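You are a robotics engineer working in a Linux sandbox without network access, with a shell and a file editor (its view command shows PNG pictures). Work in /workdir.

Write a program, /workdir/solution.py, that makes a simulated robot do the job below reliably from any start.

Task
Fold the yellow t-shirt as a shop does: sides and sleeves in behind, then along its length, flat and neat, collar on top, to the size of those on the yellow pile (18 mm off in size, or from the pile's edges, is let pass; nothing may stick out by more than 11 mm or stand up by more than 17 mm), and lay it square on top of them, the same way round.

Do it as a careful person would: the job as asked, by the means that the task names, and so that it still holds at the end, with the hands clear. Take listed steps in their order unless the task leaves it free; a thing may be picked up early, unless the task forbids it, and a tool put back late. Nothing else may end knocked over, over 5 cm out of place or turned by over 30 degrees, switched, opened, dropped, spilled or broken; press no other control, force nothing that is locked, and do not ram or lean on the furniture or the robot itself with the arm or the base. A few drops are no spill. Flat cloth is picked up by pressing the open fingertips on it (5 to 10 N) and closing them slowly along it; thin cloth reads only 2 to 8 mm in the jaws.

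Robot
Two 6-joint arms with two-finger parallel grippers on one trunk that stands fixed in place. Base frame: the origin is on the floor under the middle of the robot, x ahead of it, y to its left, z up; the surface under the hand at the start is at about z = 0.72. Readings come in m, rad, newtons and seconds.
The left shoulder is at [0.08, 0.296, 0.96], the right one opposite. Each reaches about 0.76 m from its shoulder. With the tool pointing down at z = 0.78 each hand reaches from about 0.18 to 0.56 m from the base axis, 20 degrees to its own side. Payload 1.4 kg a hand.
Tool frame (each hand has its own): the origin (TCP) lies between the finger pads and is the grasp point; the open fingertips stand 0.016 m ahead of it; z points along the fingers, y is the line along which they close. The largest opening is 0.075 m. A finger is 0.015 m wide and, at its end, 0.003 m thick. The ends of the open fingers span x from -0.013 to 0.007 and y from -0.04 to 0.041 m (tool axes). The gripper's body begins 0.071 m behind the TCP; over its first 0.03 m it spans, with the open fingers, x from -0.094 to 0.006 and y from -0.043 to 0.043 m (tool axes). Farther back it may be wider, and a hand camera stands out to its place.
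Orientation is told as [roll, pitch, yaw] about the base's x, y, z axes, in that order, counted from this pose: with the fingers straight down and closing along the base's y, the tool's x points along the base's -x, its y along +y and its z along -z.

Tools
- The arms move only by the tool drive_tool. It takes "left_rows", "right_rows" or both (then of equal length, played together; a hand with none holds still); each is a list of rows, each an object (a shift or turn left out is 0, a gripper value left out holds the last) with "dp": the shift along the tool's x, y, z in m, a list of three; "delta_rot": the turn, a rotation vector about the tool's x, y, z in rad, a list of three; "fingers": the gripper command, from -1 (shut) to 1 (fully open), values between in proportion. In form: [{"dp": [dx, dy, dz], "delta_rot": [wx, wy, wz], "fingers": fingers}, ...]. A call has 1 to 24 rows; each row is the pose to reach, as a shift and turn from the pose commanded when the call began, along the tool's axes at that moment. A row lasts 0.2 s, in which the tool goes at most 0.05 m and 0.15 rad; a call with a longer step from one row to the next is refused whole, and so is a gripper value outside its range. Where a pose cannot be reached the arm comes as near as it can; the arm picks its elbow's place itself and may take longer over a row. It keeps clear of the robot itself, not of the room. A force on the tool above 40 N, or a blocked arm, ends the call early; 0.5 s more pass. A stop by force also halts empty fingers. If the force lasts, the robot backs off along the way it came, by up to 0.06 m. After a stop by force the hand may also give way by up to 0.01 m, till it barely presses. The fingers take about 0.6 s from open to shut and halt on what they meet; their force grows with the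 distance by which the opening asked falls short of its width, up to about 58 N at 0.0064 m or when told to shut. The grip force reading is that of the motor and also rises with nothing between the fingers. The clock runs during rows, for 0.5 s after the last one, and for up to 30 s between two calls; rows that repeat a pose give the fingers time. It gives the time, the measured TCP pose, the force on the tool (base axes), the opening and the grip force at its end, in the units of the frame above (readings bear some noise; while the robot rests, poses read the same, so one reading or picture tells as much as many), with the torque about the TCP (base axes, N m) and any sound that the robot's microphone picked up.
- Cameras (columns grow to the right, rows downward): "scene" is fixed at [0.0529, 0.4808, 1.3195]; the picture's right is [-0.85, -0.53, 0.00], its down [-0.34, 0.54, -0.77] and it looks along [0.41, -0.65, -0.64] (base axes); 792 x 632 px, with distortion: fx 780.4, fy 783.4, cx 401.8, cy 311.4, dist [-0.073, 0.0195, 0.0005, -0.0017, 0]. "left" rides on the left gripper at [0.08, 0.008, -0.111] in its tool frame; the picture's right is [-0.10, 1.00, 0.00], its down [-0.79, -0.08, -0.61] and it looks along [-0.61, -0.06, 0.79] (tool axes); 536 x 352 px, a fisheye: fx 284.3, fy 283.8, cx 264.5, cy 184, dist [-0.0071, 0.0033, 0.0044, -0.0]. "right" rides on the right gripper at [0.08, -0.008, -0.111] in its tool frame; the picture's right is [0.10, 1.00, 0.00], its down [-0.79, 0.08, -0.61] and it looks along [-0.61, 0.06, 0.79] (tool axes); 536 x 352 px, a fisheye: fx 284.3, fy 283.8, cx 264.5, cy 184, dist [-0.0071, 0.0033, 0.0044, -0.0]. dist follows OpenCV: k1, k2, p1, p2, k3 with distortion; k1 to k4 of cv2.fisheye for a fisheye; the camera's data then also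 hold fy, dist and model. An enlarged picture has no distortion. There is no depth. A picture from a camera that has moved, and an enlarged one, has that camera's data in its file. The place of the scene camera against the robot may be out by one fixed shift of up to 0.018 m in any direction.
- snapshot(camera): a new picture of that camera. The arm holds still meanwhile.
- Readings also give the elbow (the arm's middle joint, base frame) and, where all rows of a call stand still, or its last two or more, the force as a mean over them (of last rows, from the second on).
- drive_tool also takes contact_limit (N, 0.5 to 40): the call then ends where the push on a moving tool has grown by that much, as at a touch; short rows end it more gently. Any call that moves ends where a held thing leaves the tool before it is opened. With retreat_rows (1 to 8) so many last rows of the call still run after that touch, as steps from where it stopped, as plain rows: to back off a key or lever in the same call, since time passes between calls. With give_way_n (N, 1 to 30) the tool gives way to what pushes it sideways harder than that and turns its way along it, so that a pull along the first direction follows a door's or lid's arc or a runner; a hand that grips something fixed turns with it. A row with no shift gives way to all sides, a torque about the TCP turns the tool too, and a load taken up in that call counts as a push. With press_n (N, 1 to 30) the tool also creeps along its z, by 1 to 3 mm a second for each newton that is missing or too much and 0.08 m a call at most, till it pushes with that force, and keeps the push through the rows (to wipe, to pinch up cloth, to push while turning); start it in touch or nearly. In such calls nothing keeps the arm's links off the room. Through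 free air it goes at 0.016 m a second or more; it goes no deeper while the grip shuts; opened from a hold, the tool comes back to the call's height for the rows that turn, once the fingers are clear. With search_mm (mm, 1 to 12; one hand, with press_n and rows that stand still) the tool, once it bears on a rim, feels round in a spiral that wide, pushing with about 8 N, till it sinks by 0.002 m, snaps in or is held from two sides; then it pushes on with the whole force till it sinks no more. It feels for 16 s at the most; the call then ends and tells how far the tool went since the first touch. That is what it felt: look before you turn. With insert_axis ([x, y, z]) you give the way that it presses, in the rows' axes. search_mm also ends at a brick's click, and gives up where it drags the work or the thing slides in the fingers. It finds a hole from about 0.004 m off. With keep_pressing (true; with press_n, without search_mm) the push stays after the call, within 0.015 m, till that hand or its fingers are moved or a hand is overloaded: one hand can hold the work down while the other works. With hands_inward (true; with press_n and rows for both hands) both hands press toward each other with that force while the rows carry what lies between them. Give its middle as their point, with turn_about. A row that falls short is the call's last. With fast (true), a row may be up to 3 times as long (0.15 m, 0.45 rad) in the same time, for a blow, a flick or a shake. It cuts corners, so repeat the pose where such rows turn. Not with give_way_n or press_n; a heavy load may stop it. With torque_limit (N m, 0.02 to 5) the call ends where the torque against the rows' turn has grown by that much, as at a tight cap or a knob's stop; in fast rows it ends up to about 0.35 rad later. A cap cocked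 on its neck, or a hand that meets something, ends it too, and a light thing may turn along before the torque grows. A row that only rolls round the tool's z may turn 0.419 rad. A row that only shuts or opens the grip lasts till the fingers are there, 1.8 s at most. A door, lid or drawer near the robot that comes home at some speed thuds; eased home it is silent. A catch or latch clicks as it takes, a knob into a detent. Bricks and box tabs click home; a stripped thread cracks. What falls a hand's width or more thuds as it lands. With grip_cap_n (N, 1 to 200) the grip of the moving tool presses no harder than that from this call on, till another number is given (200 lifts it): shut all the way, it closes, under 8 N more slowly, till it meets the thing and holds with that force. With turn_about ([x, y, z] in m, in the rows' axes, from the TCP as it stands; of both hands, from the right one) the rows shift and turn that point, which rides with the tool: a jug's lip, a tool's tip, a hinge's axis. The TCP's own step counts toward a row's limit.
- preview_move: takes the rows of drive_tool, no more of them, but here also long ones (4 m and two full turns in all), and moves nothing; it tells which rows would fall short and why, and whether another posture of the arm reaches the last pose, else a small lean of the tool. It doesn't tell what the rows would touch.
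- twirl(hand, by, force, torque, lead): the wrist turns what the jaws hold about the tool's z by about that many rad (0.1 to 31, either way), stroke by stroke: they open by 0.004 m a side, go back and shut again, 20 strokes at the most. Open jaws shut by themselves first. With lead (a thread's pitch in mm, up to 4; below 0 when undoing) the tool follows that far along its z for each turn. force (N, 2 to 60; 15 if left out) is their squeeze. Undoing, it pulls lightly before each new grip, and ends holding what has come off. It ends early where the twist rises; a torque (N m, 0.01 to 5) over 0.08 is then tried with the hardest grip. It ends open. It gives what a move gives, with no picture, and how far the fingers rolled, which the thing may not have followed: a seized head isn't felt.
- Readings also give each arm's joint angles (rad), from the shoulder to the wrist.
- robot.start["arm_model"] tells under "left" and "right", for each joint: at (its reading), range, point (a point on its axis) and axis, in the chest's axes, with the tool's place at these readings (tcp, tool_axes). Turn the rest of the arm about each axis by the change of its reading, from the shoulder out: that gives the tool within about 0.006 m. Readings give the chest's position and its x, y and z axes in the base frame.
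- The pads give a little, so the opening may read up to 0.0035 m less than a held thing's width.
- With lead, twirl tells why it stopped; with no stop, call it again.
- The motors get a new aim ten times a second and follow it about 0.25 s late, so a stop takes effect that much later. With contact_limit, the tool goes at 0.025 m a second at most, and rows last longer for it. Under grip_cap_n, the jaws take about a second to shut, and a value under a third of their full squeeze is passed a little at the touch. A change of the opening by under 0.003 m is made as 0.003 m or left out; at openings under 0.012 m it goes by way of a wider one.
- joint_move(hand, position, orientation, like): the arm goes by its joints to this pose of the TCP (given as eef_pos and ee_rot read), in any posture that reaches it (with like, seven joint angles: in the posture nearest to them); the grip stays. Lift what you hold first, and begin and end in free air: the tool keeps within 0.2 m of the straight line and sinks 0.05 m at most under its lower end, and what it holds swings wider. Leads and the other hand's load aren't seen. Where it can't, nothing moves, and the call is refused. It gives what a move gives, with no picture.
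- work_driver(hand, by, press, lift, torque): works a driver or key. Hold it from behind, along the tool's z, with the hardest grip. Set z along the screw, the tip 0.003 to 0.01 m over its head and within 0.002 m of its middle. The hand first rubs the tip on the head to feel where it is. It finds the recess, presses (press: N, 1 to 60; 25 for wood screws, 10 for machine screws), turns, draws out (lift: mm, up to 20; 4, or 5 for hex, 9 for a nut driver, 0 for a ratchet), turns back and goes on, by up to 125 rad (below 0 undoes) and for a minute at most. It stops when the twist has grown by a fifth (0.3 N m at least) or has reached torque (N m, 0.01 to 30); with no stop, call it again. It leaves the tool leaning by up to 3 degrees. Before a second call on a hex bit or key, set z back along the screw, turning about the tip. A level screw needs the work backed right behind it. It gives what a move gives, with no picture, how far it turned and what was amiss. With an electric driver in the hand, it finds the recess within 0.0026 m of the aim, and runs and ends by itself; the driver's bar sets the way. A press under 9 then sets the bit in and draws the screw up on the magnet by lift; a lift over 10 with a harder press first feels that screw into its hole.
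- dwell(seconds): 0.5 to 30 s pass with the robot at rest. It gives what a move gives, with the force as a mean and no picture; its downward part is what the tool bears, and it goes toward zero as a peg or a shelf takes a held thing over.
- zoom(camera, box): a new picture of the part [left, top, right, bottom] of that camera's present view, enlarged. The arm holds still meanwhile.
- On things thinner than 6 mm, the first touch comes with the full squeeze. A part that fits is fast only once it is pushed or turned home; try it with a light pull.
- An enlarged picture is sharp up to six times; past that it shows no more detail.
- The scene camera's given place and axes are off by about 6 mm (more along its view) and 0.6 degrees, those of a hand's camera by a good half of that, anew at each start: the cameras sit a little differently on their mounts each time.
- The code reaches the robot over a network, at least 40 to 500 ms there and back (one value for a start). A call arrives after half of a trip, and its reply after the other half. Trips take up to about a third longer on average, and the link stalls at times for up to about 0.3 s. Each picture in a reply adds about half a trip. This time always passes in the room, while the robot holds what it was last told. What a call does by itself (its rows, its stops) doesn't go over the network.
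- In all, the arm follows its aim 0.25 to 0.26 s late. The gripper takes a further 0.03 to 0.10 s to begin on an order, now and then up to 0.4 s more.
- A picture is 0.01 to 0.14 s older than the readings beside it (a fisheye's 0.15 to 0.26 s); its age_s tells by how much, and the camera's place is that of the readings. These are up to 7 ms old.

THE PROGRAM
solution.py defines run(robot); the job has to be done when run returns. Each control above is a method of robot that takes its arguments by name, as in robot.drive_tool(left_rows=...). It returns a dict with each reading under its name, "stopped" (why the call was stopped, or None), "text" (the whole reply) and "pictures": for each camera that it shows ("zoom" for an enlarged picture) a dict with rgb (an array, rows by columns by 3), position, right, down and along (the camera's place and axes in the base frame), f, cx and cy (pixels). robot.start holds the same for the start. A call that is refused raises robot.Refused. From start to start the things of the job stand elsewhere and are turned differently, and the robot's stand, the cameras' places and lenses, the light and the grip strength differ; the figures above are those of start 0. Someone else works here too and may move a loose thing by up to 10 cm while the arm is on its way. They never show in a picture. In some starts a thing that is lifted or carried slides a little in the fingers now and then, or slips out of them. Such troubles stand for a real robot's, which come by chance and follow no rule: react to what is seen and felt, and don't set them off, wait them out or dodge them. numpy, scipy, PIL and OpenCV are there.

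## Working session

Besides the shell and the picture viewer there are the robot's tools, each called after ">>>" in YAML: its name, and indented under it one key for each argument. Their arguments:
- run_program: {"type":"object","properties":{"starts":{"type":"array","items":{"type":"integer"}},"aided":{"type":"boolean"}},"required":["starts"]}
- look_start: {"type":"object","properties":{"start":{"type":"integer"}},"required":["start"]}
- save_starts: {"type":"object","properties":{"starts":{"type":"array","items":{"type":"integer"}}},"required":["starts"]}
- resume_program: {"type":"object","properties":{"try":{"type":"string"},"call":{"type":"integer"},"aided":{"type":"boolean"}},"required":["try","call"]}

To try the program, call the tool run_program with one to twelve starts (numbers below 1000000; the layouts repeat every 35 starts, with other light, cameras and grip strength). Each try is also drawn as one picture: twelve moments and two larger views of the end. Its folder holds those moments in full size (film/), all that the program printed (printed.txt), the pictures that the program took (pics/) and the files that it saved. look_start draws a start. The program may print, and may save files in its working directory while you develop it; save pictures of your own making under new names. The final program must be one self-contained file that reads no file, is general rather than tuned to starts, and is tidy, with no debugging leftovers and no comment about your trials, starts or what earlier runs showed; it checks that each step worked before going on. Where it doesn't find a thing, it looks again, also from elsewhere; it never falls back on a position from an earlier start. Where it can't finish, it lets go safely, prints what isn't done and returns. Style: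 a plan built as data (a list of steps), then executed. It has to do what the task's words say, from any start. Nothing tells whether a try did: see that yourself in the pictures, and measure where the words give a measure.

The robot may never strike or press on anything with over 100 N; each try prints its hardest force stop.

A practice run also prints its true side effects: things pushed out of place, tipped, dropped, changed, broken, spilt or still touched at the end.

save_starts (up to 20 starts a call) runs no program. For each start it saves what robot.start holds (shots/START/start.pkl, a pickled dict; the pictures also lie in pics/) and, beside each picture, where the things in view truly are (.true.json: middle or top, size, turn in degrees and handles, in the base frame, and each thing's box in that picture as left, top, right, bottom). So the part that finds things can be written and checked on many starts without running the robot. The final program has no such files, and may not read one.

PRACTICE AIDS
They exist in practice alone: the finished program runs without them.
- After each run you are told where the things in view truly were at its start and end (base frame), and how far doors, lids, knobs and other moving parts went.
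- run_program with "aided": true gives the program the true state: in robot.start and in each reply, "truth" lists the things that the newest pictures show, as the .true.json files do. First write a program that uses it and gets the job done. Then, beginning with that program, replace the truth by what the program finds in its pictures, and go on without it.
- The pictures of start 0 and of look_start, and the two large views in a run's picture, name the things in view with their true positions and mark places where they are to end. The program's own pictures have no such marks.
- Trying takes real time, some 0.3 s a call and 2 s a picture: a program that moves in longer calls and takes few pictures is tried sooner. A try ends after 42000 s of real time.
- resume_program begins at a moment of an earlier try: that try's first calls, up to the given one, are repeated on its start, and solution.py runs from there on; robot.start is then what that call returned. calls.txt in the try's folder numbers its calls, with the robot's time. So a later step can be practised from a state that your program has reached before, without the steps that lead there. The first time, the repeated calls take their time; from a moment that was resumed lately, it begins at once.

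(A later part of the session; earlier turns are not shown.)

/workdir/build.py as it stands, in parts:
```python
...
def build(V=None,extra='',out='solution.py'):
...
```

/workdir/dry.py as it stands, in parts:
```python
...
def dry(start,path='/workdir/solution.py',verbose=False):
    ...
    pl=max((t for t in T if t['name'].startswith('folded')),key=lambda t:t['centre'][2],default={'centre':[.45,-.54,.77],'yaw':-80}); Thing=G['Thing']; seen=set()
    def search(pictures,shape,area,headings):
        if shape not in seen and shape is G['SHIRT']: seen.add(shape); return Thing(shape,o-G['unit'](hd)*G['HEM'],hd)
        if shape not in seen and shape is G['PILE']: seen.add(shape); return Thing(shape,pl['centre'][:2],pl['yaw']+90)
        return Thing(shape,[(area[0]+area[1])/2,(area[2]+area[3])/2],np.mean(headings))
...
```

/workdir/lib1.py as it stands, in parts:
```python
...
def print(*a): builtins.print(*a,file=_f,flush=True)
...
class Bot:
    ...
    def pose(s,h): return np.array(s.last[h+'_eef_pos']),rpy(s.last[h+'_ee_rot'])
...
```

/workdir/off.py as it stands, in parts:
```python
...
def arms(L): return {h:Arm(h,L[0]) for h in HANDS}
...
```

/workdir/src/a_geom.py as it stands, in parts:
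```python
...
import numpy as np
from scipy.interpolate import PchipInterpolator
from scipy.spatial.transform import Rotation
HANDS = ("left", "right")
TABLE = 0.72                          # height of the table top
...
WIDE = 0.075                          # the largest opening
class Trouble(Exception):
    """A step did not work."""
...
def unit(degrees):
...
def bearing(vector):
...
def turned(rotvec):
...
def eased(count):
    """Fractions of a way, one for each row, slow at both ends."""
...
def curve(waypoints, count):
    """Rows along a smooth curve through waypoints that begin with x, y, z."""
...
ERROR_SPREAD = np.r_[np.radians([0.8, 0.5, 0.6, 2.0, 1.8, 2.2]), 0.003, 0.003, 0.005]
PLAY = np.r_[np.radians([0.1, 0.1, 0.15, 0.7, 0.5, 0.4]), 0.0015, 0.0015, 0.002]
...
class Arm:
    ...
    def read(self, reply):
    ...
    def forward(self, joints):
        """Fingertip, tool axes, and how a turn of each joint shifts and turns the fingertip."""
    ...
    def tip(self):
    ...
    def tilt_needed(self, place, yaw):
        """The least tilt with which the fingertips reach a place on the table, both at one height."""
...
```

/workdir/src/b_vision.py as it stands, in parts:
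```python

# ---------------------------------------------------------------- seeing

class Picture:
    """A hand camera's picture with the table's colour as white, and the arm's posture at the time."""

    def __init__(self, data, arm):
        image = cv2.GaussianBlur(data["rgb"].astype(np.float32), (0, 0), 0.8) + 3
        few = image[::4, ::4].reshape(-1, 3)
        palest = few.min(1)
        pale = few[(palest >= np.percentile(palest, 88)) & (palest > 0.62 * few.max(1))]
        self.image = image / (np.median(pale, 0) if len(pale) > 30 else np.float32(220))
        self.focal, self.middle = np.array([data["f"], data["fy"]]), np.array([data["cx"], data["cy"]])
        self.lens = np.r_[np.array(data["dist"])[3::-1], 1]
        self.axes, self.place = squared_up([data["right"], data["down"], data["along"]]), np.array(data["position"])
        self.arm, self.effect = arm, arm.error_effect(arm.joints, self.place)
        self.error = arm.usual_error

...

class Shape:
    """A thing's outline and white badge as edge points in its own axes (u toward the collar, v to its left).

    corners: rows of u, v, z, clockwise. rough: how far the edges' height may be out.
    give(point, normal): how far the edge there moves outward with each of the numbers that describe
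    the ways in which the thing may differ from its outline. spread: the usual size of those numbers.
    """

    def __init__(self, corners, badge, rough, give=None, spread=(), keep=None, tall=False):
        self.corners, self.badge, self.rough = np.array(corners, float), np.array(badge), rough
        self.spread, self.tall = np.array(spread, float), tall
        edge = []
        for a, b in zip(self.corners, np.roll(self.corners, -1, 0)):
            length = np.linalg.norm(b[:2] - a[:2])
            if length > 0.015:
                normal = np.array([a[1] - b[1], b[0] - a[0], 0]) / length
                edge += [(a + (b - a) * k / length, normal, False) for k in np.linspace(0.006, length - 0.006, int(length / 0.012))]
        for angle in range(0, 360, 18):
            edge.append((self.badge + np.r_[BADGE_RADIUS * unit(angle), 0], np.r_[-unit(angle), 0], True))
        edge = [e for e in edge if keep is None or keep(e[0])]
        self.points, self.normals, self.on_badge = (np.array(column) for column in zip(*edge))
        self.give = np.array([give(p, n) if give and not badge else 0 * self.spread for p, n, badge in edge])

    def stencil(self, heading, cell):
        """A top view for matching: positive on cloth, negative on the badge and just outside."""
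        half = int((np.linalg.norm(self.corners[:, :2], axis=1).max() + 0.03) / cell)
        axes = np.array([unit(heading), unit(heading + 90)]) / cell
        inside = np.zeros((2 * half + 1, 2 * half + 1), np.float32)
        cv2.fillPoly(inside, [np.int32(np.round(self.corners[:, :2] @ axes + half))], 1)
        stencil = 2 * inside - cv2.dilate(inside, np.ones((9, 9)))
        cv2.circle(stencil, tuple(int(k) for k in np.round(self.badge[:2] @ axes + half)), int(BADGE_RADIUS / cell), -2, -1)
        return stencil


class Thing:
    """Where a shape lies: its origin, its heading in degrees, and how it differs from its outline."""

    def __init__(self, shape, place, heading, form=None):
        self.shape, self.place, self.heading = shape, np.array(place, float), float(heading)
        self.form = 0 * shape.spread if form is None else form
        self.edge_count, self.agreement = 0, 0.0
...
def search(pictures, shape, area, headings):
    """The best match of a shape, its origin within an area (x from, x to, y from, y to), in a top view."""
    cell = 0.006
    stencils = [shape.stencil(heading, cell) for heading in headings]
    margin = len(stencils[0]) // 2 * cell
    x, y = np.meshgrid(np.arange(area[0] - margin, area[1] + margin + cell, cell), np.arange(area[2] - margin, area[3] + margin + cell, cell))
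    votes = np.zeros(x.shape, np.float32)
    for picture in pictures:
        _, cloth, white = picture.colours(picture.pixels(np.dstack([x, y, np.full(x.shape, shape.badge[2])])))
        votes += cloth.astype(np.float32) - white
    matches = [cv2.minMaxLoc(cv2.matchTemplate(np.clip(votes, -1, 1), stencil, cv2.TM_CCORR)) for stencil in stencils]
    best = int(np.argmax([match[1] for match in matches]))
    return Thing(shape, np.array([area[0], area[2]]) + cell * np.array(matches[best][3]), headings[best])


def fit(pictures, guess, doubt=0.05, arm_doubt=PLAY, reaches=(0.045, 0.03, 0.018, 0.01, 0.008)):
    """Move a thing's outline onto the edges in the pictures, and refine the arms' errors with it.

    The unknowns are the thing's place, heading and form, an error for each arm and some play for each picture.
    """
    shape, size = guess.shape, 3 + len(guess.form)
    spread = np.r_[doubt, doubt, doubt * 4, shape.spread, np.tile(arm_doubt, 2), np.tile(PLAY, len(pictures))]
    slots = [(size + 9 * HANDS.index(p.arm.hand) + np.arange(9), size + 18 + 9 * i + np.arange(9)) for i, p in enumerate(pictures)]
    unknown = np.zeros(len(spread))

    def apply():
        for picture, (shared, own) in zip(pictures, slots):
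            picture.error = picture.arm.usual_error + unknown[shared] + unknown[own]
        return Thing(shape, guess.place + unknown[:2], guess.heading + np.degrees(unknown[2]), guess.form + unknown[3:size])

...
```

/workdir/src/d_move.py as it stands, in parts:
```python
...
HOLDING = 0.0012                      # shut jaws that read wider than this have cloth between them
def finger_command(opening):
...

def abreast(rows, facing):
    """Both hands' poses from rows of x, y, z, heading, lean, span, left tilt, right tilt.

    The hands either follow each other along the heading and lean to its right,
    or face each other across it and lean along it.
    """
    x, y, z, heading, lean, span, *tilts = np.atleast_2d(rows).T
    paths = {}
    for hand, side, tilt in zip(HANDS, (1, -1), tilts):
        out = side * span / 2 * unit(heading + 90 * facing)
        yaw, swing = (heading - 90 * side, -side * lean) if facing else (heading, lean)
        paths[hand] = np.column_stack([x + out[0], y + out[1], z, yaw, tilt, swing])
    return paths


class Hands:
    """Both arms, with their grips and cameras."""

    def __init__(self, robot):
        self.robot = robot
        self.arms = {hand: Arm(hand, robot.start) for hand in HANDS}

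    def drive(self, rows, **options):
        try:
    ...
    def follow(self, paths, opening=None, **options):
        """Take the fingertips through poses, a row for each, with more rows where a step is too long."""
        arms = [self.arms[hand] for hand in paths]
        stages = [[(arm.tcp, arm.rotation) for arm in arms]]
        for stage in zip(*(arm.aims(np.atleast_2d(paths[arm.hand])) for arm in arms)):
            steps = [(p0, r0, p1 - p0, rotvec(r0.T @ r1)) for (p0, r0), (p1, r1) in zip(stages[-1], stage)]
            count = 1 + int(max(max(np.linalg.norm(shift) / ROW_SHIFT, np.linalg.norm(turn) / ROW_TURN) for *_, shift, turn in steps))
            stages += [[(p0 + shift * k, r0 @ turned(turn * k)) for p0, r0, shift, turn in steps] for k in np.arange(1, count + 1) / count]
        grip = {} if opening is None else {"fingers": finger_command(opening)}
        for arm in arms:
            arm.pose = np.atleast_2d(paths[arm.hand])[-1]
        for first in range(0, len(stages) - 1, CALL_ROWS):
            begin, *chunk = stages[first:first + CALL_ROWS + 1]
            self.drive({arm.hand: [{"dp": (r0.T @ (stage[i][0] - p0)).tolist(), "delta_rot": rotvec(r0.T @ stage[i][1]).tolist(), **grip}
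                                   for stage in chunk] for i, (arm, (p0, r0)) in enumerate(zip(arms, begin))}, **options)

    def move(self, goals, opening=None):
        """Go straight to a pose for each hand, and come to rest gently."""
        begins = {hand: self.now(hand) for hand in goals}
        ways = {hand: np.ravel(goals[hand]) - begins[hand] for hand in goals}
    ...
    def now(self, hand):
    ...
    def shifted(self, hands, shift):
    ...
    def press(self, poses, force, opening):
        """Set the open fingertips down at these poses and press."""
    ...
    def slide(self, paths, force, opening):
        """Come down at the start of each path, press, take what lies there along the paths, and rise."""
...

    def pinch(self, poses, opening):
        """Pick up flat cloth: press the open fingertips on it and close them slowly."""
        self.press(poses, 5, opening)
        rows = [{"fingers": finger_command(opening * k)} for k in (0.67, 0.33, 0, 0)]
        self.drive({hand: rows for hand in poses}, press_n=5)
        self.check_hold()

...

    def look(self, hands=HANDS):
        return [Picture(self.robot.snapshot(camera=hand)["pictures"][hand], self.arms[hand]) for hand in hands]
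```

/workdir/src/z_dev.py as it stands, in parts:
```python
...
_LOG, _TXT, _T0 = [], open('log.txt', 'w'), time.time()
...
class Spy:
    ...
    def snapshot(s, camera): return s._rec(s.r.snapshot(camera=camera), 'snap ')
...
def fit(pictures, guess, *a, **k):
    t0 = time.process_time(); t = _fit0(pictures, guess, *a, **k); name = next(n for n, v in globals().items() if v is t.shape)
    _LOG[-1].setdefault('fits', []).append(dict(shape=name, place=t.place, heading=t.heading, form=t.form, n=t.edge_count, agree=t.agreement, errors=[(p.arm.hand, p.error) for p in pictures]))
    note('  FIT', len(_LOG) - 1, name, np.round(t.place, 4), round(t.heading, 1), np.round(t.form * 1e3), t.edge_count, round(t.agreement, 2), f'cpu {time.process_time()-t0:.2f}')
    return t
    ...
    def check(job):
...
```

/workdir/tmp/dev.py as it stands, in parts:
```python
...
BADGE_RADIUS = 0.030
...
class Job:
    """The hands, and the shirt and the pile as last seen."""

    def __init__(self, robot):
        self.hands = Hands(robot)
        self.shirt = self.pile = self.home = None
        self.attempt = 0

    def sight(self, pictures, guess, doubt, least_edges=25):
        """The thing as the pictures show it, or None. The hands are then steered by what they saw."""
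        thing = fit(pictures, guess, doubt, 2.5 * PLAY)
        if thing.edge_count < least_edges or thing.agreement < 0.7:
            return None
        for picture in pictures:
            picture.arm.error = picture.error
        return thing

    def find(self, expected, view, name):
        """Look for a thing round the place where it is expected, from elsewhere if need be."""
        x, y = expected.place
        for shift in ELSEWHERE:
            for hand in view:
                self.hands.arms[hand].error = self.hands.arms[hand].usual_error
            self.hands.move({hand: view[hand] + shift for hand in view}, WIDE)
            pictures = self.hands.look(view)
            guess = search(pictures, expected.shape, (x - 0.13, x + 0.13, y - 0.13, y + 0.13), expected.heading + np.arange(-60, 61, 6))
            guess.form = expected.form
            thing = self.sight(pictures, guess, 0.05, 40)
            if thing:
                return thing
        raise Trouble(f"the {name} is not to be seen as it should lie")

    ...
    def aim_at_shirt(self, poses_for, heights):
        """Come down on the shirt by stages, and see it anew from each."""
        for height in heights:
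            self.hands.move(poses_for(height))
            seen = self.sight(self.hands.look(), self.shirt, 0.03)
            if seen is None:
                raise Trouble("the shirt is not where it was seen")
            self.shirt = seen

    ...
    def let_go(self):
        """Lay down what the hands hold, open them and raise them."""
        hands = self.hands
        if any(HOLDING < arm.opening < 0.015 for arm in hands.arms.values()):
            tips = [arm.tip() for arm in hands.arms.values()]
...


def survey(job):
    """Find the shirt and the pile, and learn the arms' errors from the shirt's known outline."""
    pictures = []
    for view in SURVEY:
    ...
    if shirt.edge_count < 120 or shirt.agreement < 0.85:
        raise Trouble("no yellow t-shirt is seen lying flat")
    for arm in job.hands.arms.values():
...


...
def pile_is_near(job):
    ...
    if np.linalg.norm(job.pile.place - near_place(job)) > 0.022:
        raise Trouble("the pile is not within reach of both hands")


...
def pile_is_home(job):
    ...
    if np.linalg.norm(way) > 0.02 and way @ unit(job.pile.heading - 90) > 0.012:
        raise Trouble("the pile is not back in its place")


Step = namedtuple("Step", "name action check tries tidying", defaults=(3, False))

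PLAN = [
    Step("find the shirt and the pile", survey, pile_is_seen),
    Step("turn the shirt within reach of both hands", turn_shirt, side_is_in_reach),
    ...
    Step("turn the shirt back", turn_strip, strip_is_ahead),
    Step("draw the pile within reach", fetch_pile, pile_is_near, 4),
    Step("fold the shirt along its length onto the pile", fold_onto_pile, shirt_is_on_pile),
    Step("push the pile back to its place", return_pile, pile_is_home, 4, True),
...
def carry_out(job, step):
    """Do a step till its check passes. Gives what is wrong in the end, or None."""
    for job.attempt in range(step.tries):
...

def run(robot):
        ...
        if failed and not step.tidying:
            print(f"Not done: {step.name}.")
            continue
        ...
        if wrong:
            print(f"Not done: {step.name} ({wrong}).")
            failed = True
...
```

```bash
cd /workdir && mkdir -p old && cp -r src old/src014 && python - <<'E'
import re
a=open('src/a_geom.py').read()
a=a.replace("from scipy.interpolate import PchipInterpolator","from scipy.interpolate import PchipInterpolator, RBFInterpolator")
open('src/a_geom.py','w').write(a)
b=open('src/b_vision.py').read()
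b=b.replace('''        pale = few[(palest >= np.percentile(palest, 88)) & (palest > 0.62 * few.max(1))]
        self.image = image / (np.median(pale, 0) if len(pale) > 30 else np.float32(220))
''','''        self.image = image / np.median(few[palest >= np.percentile(palest, 90)], 0)
''')
i,j=b.index('class Shape:'),b.index('def search(')
b=b[:i]+'''class Shape:
    """A thing's outline, with its white badge if that shows, as edge points in its own axes.

    u runs toward the collar and v to the left of that. corners: rows of u, v, z, clockwise. top: the height
    of the upper face. rough: how far the edges' height may be out. Cloth warps as its anchors shift.
    """

    def __init__(self, corners, top, rough, badge=None, anchors=(), keep=None, tall=False):
        self.corners, self.top, self.rough, self.badge, self.tall = np.array(corners, float), top, rough, badge, tall
        self.anchors = np.array(anchors, float).reshape(-1, 2)
        self.blend = RBFInterpolator(self.anchors, np.eye(len(anchors))) if anchors else lambda points: np.zeros((len(points), 0))
        edge = []
        for a, b in zip(self.corners, np.roll(self.corners, -1, 0)):
            length = np.linalg.norm(b[:2] - a[:2])
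            if length > 0.015:
                normal = np.array([a[1] - b[1], b[0] - a[0], 0]) / length
                edge += [(a + (b - a) * k / length, normal, False) for k in np.linspace(0.006, length - 0.006, int(length / 0.012))]
        if badge:
            edge += [(np.r_[badge + BADGE_RADIUS * unit(angle), top], np.r_[-unit(angle), 0], True) for angle in range(0, 360, 18)]
        edge = [e for e in edge if keep is None or keep(e[0])]
        self.points, self.normals, self.on_badge = (np.array(column) for column in zip(*edge))
        self.shares = self.blend(self.points[:, :2])
        self.give = (self.shares[:, :, None] * self.normals[:, None, :2]).reshape(len(edge), self.anchors.size)

    def stencil(self, heading, cell):
        """A top view for matching: positive on cloth, negative on the badge and just outside."""
        half = int((np.linalg.norm(self.corners[:, :2], axis=1).max() + 0.03) / cell)
        axes = np.array([unit(heading), unit(heading + 90)]) / cell
        inside = np.zeros((2 * half + 1, 2 * half + 1), np.float32)
        cv2.fillPoly(inside, [np.int32(np.round(self.corners[:, :2] @ axes + half))], 1)
        stencil = 2 * inside - cv2.dilate(inside, np.ones((9, 9)))
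        if self.badge:
            cv2.circle(stencil, tuple(int(k) for k in np.round(self.badge @ axes + half)), int(BADGE_RADIUS / cell), -2, -1)
        return stencil


class Thing:
    """Where a shape lies: its origin, its heading in degrees, and the shifts of its anchors."""

    def __init__(self, shape, place, heading, warp=None):
        self.shape, self.place, self.heading = shape, np.array(place, float), float(heading)
        self.warp = 0 * shape.anchors if warp is None else warp
        self.edge_count, self.agreement = 0, 0.0

    def at(self, u, v):
        u, v = (u, v) + self.shape.blend([[u, v]])[0] @ self.warp
        return self.place + u * unit(self.heading) + v * unit(self.heading + 90)

    def outline(self):
        axes = turned([0, 0, np.radians(self.heading)]).T
        points = self.shape.points + self.shape.shares @ self.warp @ np.eye(2, 3)
        return points @ axes + np.r_[self.place, 0], self.shape.normals @ axes


'''+b[j:]
b=b.replace("shape.badge[2]","shape.top")
b=b.replace("shape, size = guess.shape, 3 + len(guess.form)","shape, size = guess.shape, 3 + guess.warp.size")
b=b.replace("doubt * 4, shape.spread,","doubt * 4, np.full(guess.warp.size, SLACK),")
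b=b.replace("guess.form + unknown[3:size])","guess.warp + unknown[3:size].reshape(-1, 2))")
b=b.replace("place, heading and form,","place, heading and warp,")
b=b.replace("# ---------------------------------------------------------------- seeing\n","# ---------------------------------------------------------------- seeing\n\nBADGE_RADIUS = 0.030\nSLACK = 0.007                         # how far cloth usually lies from its ideal outline\n\n")
open('src/b_vision.py','w').write(b)
E
cat > src/c_shapes.py <<'E'


# ---------------------------------------------------------------- the shirts

HEM, SHOULDER, NECK = -0.2435, 0.231, 0.2435      # places along the flat shirt, from its middle
WIDTH, LENGTH, PILE_TOP = 0.215, 0.244, TABLE + 0.058
HALF = 0.106
BADGE = 0.1165
COLLAR = [(NECK, 0.071), (0.257, 0.059), (0.2465, 0.038), (0.242, 0.015)]
OPEN_SIDE = [(u, v, TABLE + 0.0035) for u, v in
             [(HEM, 0.184), (0.0515, 0.185), (0.0385, 0.222), (0.1395, 0.286), (0.2155, 0.150)] + COLLAR]
FOLDED_SIDE = [(HEM, HALF, TABLE + 0.007), (SHOULDER, HALF, TABLE + 0.007)] + OPEN_SIDE[-len(COLLAR):]
PACKET_SIDE = [(-LENGTH / 2, HALF, TABLE + 0.012)] + [(u - NECK + LENGTH / 2, v, z + 0.004) for u, v, z in FOLDED_SIDE[1:]]
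OPEN_ANCHORS = [(HEM, 0.184), (0.05, 0.185), (0.14, 0.286)]
FOLDED_ANCHORS = [(HEM, HALF), (0, HALF), (SHOULDER, HALF)]


def joined(left, right=None):
    """An outline from its left and right halves, both given as left ones."""
    return left + [(u, -v, *rest) for u, v, *rest in reversed(right or left)]


FLAT = Shape(joined(OPEN_SIDE), TABLE + 0.006, 0.002, (BADGE, 0))
SHIRT = Shape(FLAT.corners, FLAT.top, 0.002, FLAT.badge, joined(OPEN_ANCHORS) + [(NECK, 0)])
BACK = Shape(joined(FOLDED_SIDE, OPEN_SIDE), TABLE + 0.006, 0.003, None, joined(FOLDED_ANCHORS, OPEN_ANCHORS) + [(NECK, 0)])
STRIP = Shape(joined(FOLDED_SIDE), TABLE + 0.011, 0.004, None, joined(FOLDED_ANCHORS))
COLLAR_END = Shape(STRIP.corners, STRIP.top, 0.004, None, joined(FOLDED_ANCHORS), lambda point: point[0] > 0.13)
HEM_END = Shape(STRIP.corners, STRIP.top, 0.004, None, joined(FOLDED_ANCHORS), lambda point: point[0] < -0.13)
PACKET = Shape(joined(PACKET_SIDE), TABLE + 0.02, 0.005, None, joined([(-LENGTH / 2, HALF), (LENGTH / 2, HALF)]))
ON_PILE = Shape(PACKET.corners + [0, 0, PILE_TOP - TABLE], PILE_TOP + 0.02, 0.004, (BADGE - NECK + LENGTH / 2, 0),
                PACKET.anchors.tolist(), tall=True)
PILE = Shape([(u, v, TABLE + 0.048) for u, v in [
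    (-0.106, 0.090), (-0.052, 0.098), (0.024, 0.103), (0.090, 0.103), (0.123, 0.072), (0.120, -0.050), (0.113, -0.090),
    (0.090, -0.112), (0.0, -0.112), (-0.050, -0.108), (-0.110, -0.099), (-0.114, -0.040), (-0.110, 0.045)]],
    TABLE + 0.053, 0.003, (-0.014, 0.003), tall=True)
PILE_FAR_END = Shape(PILE.corners, PILE.top, 0.003, PILE.badge, keep=lambda point: point[0] > 0.02, tall=True)
E
python - <<'E'
d=open('/workdir/src/d_move.py').read()
i,j=d.index('def abreast('),d.index('class Hands:')
d=d[:i]+'''def abreast(rows):
    """Both hands' poses from rows of x, y, z, heading, span, swing, toe, left tilt, right tilt.

    The hands stand side by side across the heading, each turned inward by toe; swing brings the fingers of both forward.
    """
    x, y, z, heading, span, swing, toe, *tilts = np.atleast_2d(rows).T
    pair, paths = Rotation.from_euler("ZY", np.c_[heading, -swing], degrees=True), {}
    for hand, side, tilt in zip(HANDS, (1, -1), tilts):
        out = side * span / 2 * unit(heading + 90)
        yaw, lean, tilt = (pair * Rotation.from_euler("ZY", np.c_[-side * toe, -tilt], degrees=True)).as_euler("ZXY", degrees=True).T
        paths[hand] = np.column_stack([x + out[0], y + out[1], z, yaw, -tilt, -lean])
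    return paths


def between(left, right, z):
    """The x, y, z, heading and span with which the hands stand at two places."""
    return [*(left + right) / 2, z, (bearing(left - right) + 90) % 360 - 180, np.linalg.norm(left - right)]


'''+d[j:]
d=d.replace('''for i, (arm, (p0, r0)) in enumerate(zip(arms, begin))}, **options)
''','''for i, (arm, (p0, r0)) in enumerate(zip(arms, begin))}, **options)
        for arm in arms:
            if np.linalg.norm(arm.tip() - arm.pose[:3]) > 0.03:
                raise Trouble(f"the {arm.hand} hand does not get where it should")
''')
i,j=d.index('    def pinch('),d.index('    def look(')
d=d[:i]+'''    def pinch(self, poses, opening, force, stages=(0.5, 0)):
        """Pick up flat cloth: press the open fingertips on it and close them slowly."""
        self.press(poses, force, opening)
        self.drive({hand: [{"fingers": finger_command(opening * k)} for k in stages] for hand in poses}, press_n=force)
        self.check_hold()

    def check_hold(self):
        for hand, arm in self.arms.items():
            if arm.opening < HOLDING:
                raise Trouble(f"the {hand} hand holds no cloth")

    def carry(self, paths):
        self.follow(paths)
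        self.check_hold()

    def release(self, away, opening=0.03):
        """Open a little, then leave upward and to the side."""
        leave = np.outer([0, 0.02, 0.04, 0.4, 1], np.r_[away, 0.065, 0, 0, 0])
        self.follow({hand: self.now(hand) + leave for hand in HANDS}, opening)

'''+d[j:]
open('/workdir/src/d_move.py','w').write(d)
E
cat > src/e_job.py <<'E'


# ---------------------------------------------------------------- the job

ELSEWHERE = np.array([[0, 0, 0, 0, 0, 0], [0.03, 0.04, 0.05, 15, 0, 0], [-0.02, -0.04, 0.07, -15, -8, 0]])
SURVEY = [{"left": [0.28, 0.20, 0.975, -10, 0, 0], "right": [0.28, -0.30, 0.975, -10, 0, 0]},
          {"left": [0.28, 0.20, 0.975, -35, 0, 0], "right": [0.28, -0.15, 0.975, 25, 0, 0]}]
PARKED = [0.32, 0.30, 0.96, -20, 0, 0]
NEAR_PLACE = np.array([0.42, -0.195])     # where both hands reach the pile
FACING = (90, 25, 20)                     # toe and tilts that leave room for both hands at one end of the strip
FIRST_FOLD = 0.110
FLAP_SPARE, FLAP_ARC, FLAP_TOE = 0.016, 0.75, 0
MODE = "A"
HEM_END_AT = 0.187
GRIP_IN, GRIP_OPENING, GRIP_FORCE, GRIP_SWING, GRIP_SIDE = 0.035, 0.045, 10, 0, 0.078
RETURN_FORCE = 15
STAGES = (0.5, 0)
AGREE = 0.6


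class Job:
    """The hands, and the shirt and the pile as last seen."""

    def __init__(self, robot):
        self.hands = Hands(robot)
        self.shirt = self.pile = self.home = None
        self.attempt = 0

    def sight(self, pictures, guess, doubt, least_edges=20, **options):
        """The thing as the pictures show it, or None. The hands are then steered by what they saw."""
        thing = fit(pictures, guess, doubt, 2.5 * PLAY, **options)
        if thing.edge_count < least_edges or thing.agreement < AGREE:
            return None
        for picture in pictures:
            picture.arm.error = picture.error
        return thing

    def find(self, expected, view, name):
        """Look for a thing round the place where it is expected, from elsewhere if need be."""
        x, y = expected.place
        for shift in ELSEWHERE:
            for hand in view:
                self.hands.arms[hand].error = self.hands.arms[hand].usual_error
            self.hands.move({hand: view[hand] + shift for hand in view}, WIDE)
            pictures = self.hands.look(view)
            guess = search(pictures, expected.shape, (x - 0.13, x + 0.13, y - 0.13, y + 0.13), expected.heading + np.arange(-36, 37, 6))
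            thing = self.sight(pictures, guess, 0.05, 35)
            if thing:
                return thing
        raise Trouble(f"the {name} is not to be seen as it should lie")

    def find_shirt(self):
        y = self.shirt.place[1]
        view = {"left": [0.30, y + 0.17, 0.965, -15, 0, 0], "right": [0.28, min(y - 0.17, -0.1), 0.965, 22, 0, 0]}
        self.shirt = self.find(self.shirt, view, "shirt")

    def find_pile(self):
        view = {"right": [*self.pile.at(-0.05, 0), self.pile.shape.top + 0.19, self.pile.heading, 0, 0]}
        self.pile = self.find(self.pile, view, "pile")

    def look_again(self, thing, part, **options):
        """A thing's place by the part of it that is in view; as it was, if that cannot be made out."""
        seen = self.sight(self.hands.look(), Thing(part, thing.place, thing.heading, thing.warp), 0.03, **options)
        return Thing(thing.shape, seen.place, seen.heading, seen.warp) if seen else thing

    def take(self, poses_for, heights, opening, force=5):
        """Come down on the shirt by stages, see it anew from each, and pinch it."""
        for height in heights:
            self.hands.move(poses_for(height))
            seen = self.sight(self.hands.look(), self.shirt, 0.03)
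            if seen is None:
                raise Trouble("the shirt is not where it was seen")
            self.shirt = seen
        self.hands.pinch(poses_for(0), opening + 0.01 * self.attempt, force, (0.67, 0.33, 0) if self.attempt else STAGES)

    def tilts(self, places, heading, toe, least=(0, 0)):
        return [max(self.hands.arms[hand].tilt_needed(place, heading - side * toe), tilt)
                for hand, place, side, tilt in zip(HANDS, places, (1, -1), least)]

    def turn(self, place, heading, points, yaw, opening, timing):
        """Slide the shirt to a new place and heading under both hands; a timing over 1 holds the shift back."""
        shirt, count = self.shirt, int(np.clip(abs(heading - self.shirt.heading) / 4.4, 10, 22))
        paths = {hand: [] for hand in HANDS}
        for k in np.r_[0, eased(count)]:
            share = k ** timing if timing > 1 else 1 - (1 - k) ** (1 / timing)
            stage = Thing(shirt.shape, shirt.place + (place - shirt.place) * share, shirt.heading + (heading - shirt.heading) * k, shirt.warp)
            for hand, point in zip(HANDS, np.array(points) * (1 + 0.01 * k)):
                paths[hand].append([*stage.at(*point), shirt.shape.top, stage.heading + yaw, 0, 0])
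        self.hands.slide({hand: np.array(path) for hand, path in paths.items()}, 5, opening)
        self.shirt = Thing(shirt.shape, place, heading)

    def slide_pile(self, place, force):
        """Press on the middle of the pile and draw it to a place."""
        pile, way = self.pile, place - self.pile.place
        steps = np.r_[0, eased(int(np.clip(np.linalg.norm(way) / 0.015, 5, 24)))]
        self.hands.slide({"right": np.array([[*(pile.place + way * k), pile.shape.top + 0.005, pile.heading, 0, 0] for k in steps])}, force, WIDE)
        self.pile = Thing(pile.shape, place, pile.heading)

    def pile_left(self):
        return max(self.pile.at(u, WIDTH / 2 + 0.008)[1] for u in (-LENGTH / 2, LENGTH / 2))

    def let_go(self):
        """Lay down what the hands hold, open them and raise them."""
        hands = self.hands
        if any(HOLDING < arm.opening < 0.022 for arm in hands.arms.values()):
            tips = [arm.tip() for arm in hands.arms.values()]
            floor = PILE_TOP if any(np.linalg.norm(tip[:2] - self.pile.place) < 0.16 for tip in tips) else TABLE
            goals = hands.shifted(HANDS, [0, 0, min(floor + 0.03 - min(tip[2] for tip in tips), 0)])
            hands.move({hand: goal * [1, 1, 1, 1, 1, 0.4] for hand, goal in goals.items()})
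        hands.release([0, 0], 0.04)


def survey(job):
    """Find the shirt and the pile, and learn the arms' errors from the shirt's known outline."""
    pictures = []
    for view in SURVEY:
        job.hands.move({hand: view[hand] + ELSEWHERE[job.attempt] for hand in HANDS}, WIDE)
        pictures += job.hands.look()
    guess = search(pictures, FLAT, (0.28, 0.64, -0.2, 0.28), np.arange(-40, 41, 5))
    shirt = fit(pictures, guess, 0.05, ERROR_SPREAD, (0.06, 0.045, 0.03, 0.018, 0.01, 0.008))
    if shirt.edge_count < 120 or shirt.agreement < 0.85:
        raise Trouble("no yellow t-shirt is seen lying flat")
    for arm in job.hands.arms.values():
        arm.usual_error = arm.error = np.mean([picture.error for picture in pictures if picture.arm is arm], 0)
    job.shirt = Thing(SHIRT, shirt.place, shirt.heading)
    area = (0.22, 0.58, -0.64, min(shirt.place[1] - 0.27, -0.18))
    job.pile = search([picture for picture in pictures if picture.arm.hand == "right"], PILE, area, np.arange(-40, 41, 5))


def pile_is_seen(job):
    job.find_pile()


def turn_shirt(job):
    job.find_shirt()
    y = max(job.pile_left() + 0.305, min(job.shirt.place[1], 0.05))
    reach = np.clip(0.61 - job.shirt.at(0, 0.17)[0], 0.07, 0.1)
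    job.turn(np.array([0.455, y]), 88, [(reach, 0.17), (-0.14, -0.115)], -40, 0.05, 0.5)


def shirt_lies_across(job):
    job.find_shirt()
    if abs(job.shirt.heading - 88) > 14 or abs(job.shirt.place[0] - 0.445) > 0.04:
        raise Trouble("the shirt does not lie across within reach")


def fold_far_side_behind(job):
    """Hang the shirt from the line of its far fold, and lay it down on its face with that side on its back."""
    hands, toe = job.hands, 60

    def places():
        return [job.shirt.at(u, -FIRST_FOLD) for u in (0.1965, HEM + 0.045)]

    def over(height):
        return [*between(*places(), SHIRT.top + height), 0, toe, *tilts]

    def at(x, height, swing):
        return [x, y, TABLE + height, 0, 0.395, swing, toe, 10, 10]

    tilts = job.tilts(places(), job.shirt.heading - 90, toe)
    y = max(job.pile_left() + 0.275, min(job.shirt.place[1], 0.06))
    job.take(lambda height: abreast(over(height)), (0.08, 0.03), 0.03)
    lifted = np.add(over(0.075), [0.005, 0, 0, 0, 0, 7, 0, 0, 0])
    lifted[4], hanging, end = 0.395, at(0.66, 0.41, 55), 0.28
    hands.carry(abreast(curve([over(0), lifted], 4)))
    hands.carry(abreast(curve([lifted, at(0.6, 0.26, 33), hanging], 11)))
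    hands.carry(abreast(curve([hanging, at(0.645, 0.37, 52), at(0.475, 0.2, 28), at(end + 0.11, 0.115, 22),
                               at(end + 0.022, 0.035, 18), at(end, 0.014, 18)], 19)))
    hands.release([-0.01, 0])
    job.shirt = Thing(BACK, [end - 0.008 + HALF, y], 90)


def one_side_is_in(job):
    job.find_shirt()


def fold_other_side_in(job):
    """Take the far sleeve and the hem's far corner over onto the back."""
    hands, pinches = job.hands, {"left": (0.1325, -0.257), "right": (HEM + 0.03, -0.164)}
    tilts = job.tilts([job.shirt.at(*pinches[hand]) for hand in HANDS], job.shirt.heading - 90, FLAP_TOE)

    def over(height):
        return {hand: np.array([*job.shirt.at(*pinches[hand]), BACK.top + height, job.shirt.heading - 90 - side * FLAP_TOE, tilt, 0])
                for hand, tilt, side in zip(HANDS, tilts, (1, -1))}

    job.take(over, (0.08, 0.03), 0.03)
    paths = {}
    for hand, begin in over(0).items():
        way = job.shirt.at(pinches[hand][0], HALF) - begin[:2]
        flap = np.linalg.norm(way) - 2 * HALF
        way, travel = way / np.linalg.norm(way), 2 * flap - FLAP_SPARE
        arc = [(0, 0), (0.1, 0.4), (0.5, 1), (0.85, 0.45), (1, 0)]
        paths[hand] = curve([begin + np.r_[way * travel * k, FLAP_ARC * flap * rise + 0.012 * k, 0, (30 - begin[4]) * k, 0] for k, rise in arc], 16)
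    hands.carry(paths)
    hands.release([-0.015, 0])
    job.shirt = Thing(STRIP, job.shirt.at(0, 0), job.shirt.heading)


def sides_are_in(job):
    job.find_shirt()


def turn_strip(job):
    if MODE == "A":
        job.turn(np.array([0.39, 0.085]), 172, [(0.11, -0.065), (-0.11, 0.065)], -135, 0.05, 2)
    else:
        job.turn(np.array([0.50, 0.095]), 178, [(0.13, -0.065), (-0.065, 0.065)], -135, 0.05, 1.5)


def hem_is_far(job):
    job.find_shirt()


def fold_length(job):
    """Lift the hem by its corners, see where that has drawn the shoulders, and lay it on them."""
    hands, toe, side = job.hands, 35, 0.078

    def places():
        return [job.shirt.at(HEM + 0.027, v) for v in (-side, side)]

    def over(height):
        return [*between(*places(), STRIP.top + height), 0, toe, *tilts]

    def at(u, height, swing):
        x, y, z, heading, _ = between(job.shirt.at(u, -side), job.shirt.at(u, side), TABLE + height)
        return [x, y, z, heading, span, swing, *FACING]

    tilts = job.tilts(places(), job.shirt.heading - 180, toe, (20, 20))
    job.take(lambda height: abreast(over(height)), (0.08, 0.03), 0.035)
    begin, lifted = over(0), np.add(over(0.065), [0.005, 0.005, 0, 0, 0, 8, 5, 0, 0])
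    span = begin[4]
    job.shirt = Thing(STRIP, [0.555, 0.103], 178, job.shirt.warp)
    hands.carry(abreast(curve([begin, lifted], 4)))
    hands.carry(abreast(curve([lifted, at(-0.08, 0.19, 55)], 9)))
    halfway = at(0.1, 0.125, 25)
    hands.carry(abreast(curve([at(-0.08, 0.19, 55), at(0.005, 0.195, 42), halfway], 9)))
    job.shirt = job.look_again(job.shirt, COLLAR_END, reaches=(0.07, 0.045, 0.03, 0.018, 0.01, 0.008))
    hands.carry(abreast(curve([halfway, at(HEM_END_AT - 0.025, 0.05, 25), at(HEM_END_AT, 0.024, 25)], 9)))
    hands.release(0.02 * unit(job.shirt.heading))
    job.shirt = Thing(PACKET, job.shirt.at(NECK - LENGTH / 2, 0), job.shirt.heading)


def fold_length_b(job):
    hands, side = job.hands, 0.078

    def over(height):
        return [*between(*[job.shirt.at(0.198, v) for v in (-side, side)], STRIP.top + height), 0, *FACING]

    def at(u, height, swing):
        x, y, z, heading, _ = between(job.shirt.at(u, -side), job.shirt.at(u, side), TABLE + height)
        return [x, y, z, heading, span, swing, *FACING]

    job.take(lambda height: abreast(over(height)), (0.12, 0.04), 0.035)
    begin, lifted = over(0), over(0.065)
    span = begin[4]
    job.shirt = Thing(STRIP, [0.30, 0.10], 180, job.shirt.warp)
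    hands.carry(abreast(curve([begin, lifted], 4)))
    hands.carry(abreast(curve([lifted, at(0.02, 0.25, 0)], 9)))
    halfway = at(-0.085, 0.125, 0)
    hands.carry(abreast(curve([at(0.02, 0.25, 0), at(-0.005, 0.19, 0), halfway], 7)))
    job.shirt = job.look_again(job.shirt, HEM_END, reaches=(0.07, 0.045, 0.03, 0.018, 0.01, 0.008))
    end = HEM - 0.01 + 0.068
    hands.carry(abreast(curve([halfway, at(end + 0.025, 0.05, 10), at(end, 0.024, 12)], 9)))
    hands.release(-0.015 * unit(job.shirt.heading))
    job.shirt = Thing(PACKET, job.shirt.at(HEM - 0.01 + LENGTH / 2, 0), job.shirt.heading - 180)


def length_is_folded(job):
    job.find_shirt()


def fetch_pile(job):
    job.find_pile()
    job.home = job.home or job.pile
    job.slide_pile(NEAR_PLACE, 10)


def pile_is_near(job):
    job.find_pile()
    if np.linalg.norm(job.pile.place - NEAR_PLACE) > 0.022:
        raise Trouble("the pile is not within reach of both hands")


def lay_on_pile(job):
    """Hang the folded shirt from the corners of its open end, and lay it on the pile from the fold on."""
    hands, sign = job.hands, 1 if MODE == "A" else -1
    job.find_shirt()

    def places():
        return [job.shirt.at(LENGTH / 2 - GRIP_IN, v * sign) for v in (-GRIP_SIDE, GRIP_SIDE)]

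    def over(height):
        return [*between(*places(), PACKET.top + height), GRIP_SWING * (height < 0.1), *stance]

    def on_pile(u, height, swing):
        return [*job.pile.at(u, 0), PILE_TOP + height, job.pile.heading, span, swing, *FACING]

    stance = FACING if MODE == "A" else (70, *job.tilts(places(), job.shirt.heading, 70, FACING[1:]))
    job.take(lambda height: abreast(over(height)), (0.13, 0.05), GRIP_OPENING, GRIP_FORCE)
    length = np.linalg.norm(job.shirt.at(LENGTH / 2, 0) - job.shirt.at(-LENGTH / 2, 0))
    begin, lifted = over(0), np.add(over(0.07), [0.01 * sign, 0, 0, 0, 0, 0, 0, 0, 0])
    span, end = begin[4], length / 2 - GRIP_IN - GRIP_OPENING / 2 - 0.005
    hanging = [0.38, begin[1] - 0.03, TABLE + 0.29, begin[3] / 2, span, 10, *FACING]
    hands.carry(abreast(curve([begin, lifted], 4)))
    hands.carry(abreast(curve([lifted, hanging], 8)))
    hands.carry(abreast(curve([hanging, on_pile(-0.125, 0.24, 5)], 11)))
    job.pile = job.look_again(job.pile, PILE)
    halfway = on_pile(-0.03, 0.115, 5)
    hands.carry(abreast(curve([on_pile(-0.125, 0.24, 5), on_pile(-0.12, 0.195, 5), halfway], 8)))
    job.pile = job.look_again(job.pile, PILE_FAR_END)
    hands.carry(abreast(curve([halfway, on_pile(end - 0.025, 0.045, 10), on_pile(end, 0.02, 12)], 9)))
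    hands.release(0.015 * unit(job.pile.heading), 0.04)
    hands.move({"left": PARKED, "right": [*job.pile.at(-0.05, -0.06), 0.96, job.pile.heading + 20, 0, 0]}, WIDE)
    job.pile = Thing(ON_PILE, job.pile.place, job.pile.heading)


def shirt_is_on_pile(job):
    job.find_pile()


def return_pile(job):
    if job.home:
        job.hands.move({"left": PARKED})
        job.slide_pile(job.home.place, RETURN_FORCE)


def pile_is_home(job):
    if job.home:
        job.find_pile()
        if np.linalg.norm(job.home.place - job.pile.place) > 0.025:
            raise Trouble("the pile is not back in its place")


Step = namedtuple("Step", "name action check tries tidying", defaults=(2, False))

PLAN = [
    Step("find the shirt and the pile", survey, pile_is_seen, 3),
    Step("turn the shirt across", turn_shirt, shirt_lies_across),
    Step("fold the first side and sleeve in behind", fold_far_side_behind, one_side_is_in),
    Step("fold the second side and sleeve in behind", fold_other_side_in, sides_are_in),
    Step("turn the hem away from the robot", turn_strip, hem_is_far),
    Step("fold the shirt along its length", fold_length, length_is_folded),
    Step("draw the pile within reach", fetch_pile, pile_is_near, 3),
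    Step("lay the shirt on the pile", lay_on_pile, shirt_is_on_pile),
    Step("slide the pile back to its place", return_pile, pile_is_home, 2, True),
]


def carry_out(job, step):
    """Do a step till its check passes. Gives what is wrong in the end, or None."""
    before = job.shirt and job.shirt.shape, job.pile and job.pile.shape
    for job.attempt in range(step.tries):
        try:
            step.action(job)
            step.check(job)
            return None
        except Trouble as trouble:
            wrong = trouble
            try:
                job.let_go()
            except Trouble:
                break
            if before[0] and before != (job.shirt.shape, job.pile.shape):
                break
    return wrong


def run(robot):
    job, failed = Job(robot), False
    for step in PLAN:
        if failed and not step.tidying:
            print(f"Not done: {step.name}.")
            continue
        wrong = carry_out(job, step)
        if wrong:
            print(f"Not done: {step.name} ({wrong}).")
            failed = True
E
sed -i 's/form=t.form/warp=t.warp/; s/np.round(t.form \* 1e3)/np.round(t.warp.ravel() * 1e3).astype(int)/' src/z_dev.py
cat > src/x_extra.py <<'E'
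def EXTRA():
    d0 = Spy.drive_tool
    def drive_tool(s, **a):
        r = d0(s, **a); tag = _LOG[-1]['tag']
        if any(k in tag for k in globals().get('SCENE_AFTER', ())): s.snapshot('scene')
        return r
    Spy.drive_tool = drive_tool
    if MODE == 'B': PLAN[5] = PLAN[5]._replace(action=fold_length_b)
SCENE_AFTER = ('carry', 'release')
E
sed -i "s/shape is G\['SHIRT'\]/shape is G['FLAT']/" dry.py
python -c "
from build import *
build({None:dict(MODE='A')},open('src/x_extra.py').read())" && python dry.py 7 && grep -v '>>' tmp/log.txt | grep -E '^[0-9]+ |TROU|Error|File' | cut -c1-100 | tail -40
```

```text
7 clock 169 cpu 3.1
65 hem_is_far/find_shirt/find/move/follow 13 t=85.5 real=2 
69 fold_length/take/move/follow 16 t=89.7 real=2 
72 fold_length/take/move/follow 4 t=91.3 real=2 
75 fold_length/take/pinch/press/move/follow 4 t=93.0 real=2 
76 fold_length/take/pinch/press 4 t=94.3 real=2 
77 fold_length/take/pinch 2 t=95.2 real=2 
78 fold_length/carry/follow 4 t=96.5 real=2 
80 fold_length/carry/follow 14 t=99.9 real=2 
82 fold_length/carry/follow 9 t=102.4 real=2 
86 fold_length/carry/follow 9 t=105.2 real=2 
88 fold_length/release/follow 5 t=106.9 real=2 
90 length_is_folded/find_shirt/find/move/follow 21 t=111.8 real=2 
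94 fetch_pile/find_pile/find/move/follow 10 t=114.8 real=2 
96 fetch_pile/slide_pile/slide/move/follow 7 t=116.8 real=2 
97 fetch_pile/slide_pile/slide/press/move/follow 5 t=118.3 real=2 
98 fetch_pile/slide_pile/slide/press 4 t=119.6 real=2 
99 fetch_pile/slide_pile/slide/follow 6 t=121.3 real=2 
100 fetch_pile/slide_pile/slide/move/follow 5 t=122.8 real=2 
101 pile_is_near/find_pile/find/move/follow 7 t=124.7 real=2 
104 lay_on_pile/find_shirt/find/move/follow 8 t=127.2 real=3 
107 lay_on_pile/take/move/follow 19 t=131.8 real=3 
110 lay_on_pile/take/move/follow 5 t=133.7 real=3 
113 lay_on_pile/take/pinch/press/move/follow 4 t=135.3 real=3 
114 lay_on_pile/take/pinch/press 4 t=136.6 real=3 
115 lay_on_pile/take/pinch 2 t=137.5 real=3 
116 lay_on_pile/carry/follow 4 t=138.8 real=3 
118 lay_on_pile/carry/follow 8 t=141.1 real=3 
120 lay_on_pile/carry/follow 11 t=143.9 real=3 
124 lay_on_pile/carry/follow 8 t=146.5 real=3 
128 lay_on_pile/carry/follow 9 t=149.3 real=3 
130 lay_on_pile/release/follow 5 t=151.0 real=3 
132 lay_on_pile/move/follow 19 t=155.5 real=3 
133 shirt_is_on_pile/find_pile/find/move/follow 7 t=157.4 real=3 
136 return_pile/move/follow 3 t=158.8 real=3 
137 return_pile/slide_pile/slide/move/follow 7 t=160.7 real=3 
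138 return_pile/slide_pile/slide/press/move/follow 5 t=162.2 real=3 
139 return_pile/slide_pile/slide/press 4 t=163.5 real=3 
140 return_pile/slide_pile/slide/follow 6 t=165.2 real=3 
141 return_pile/slide_pile/slide/move/follow 5 t=166.7 real=3 
142 pile_is_home/find_pile/find/move/follow 7 t=168.6 real=3 
```

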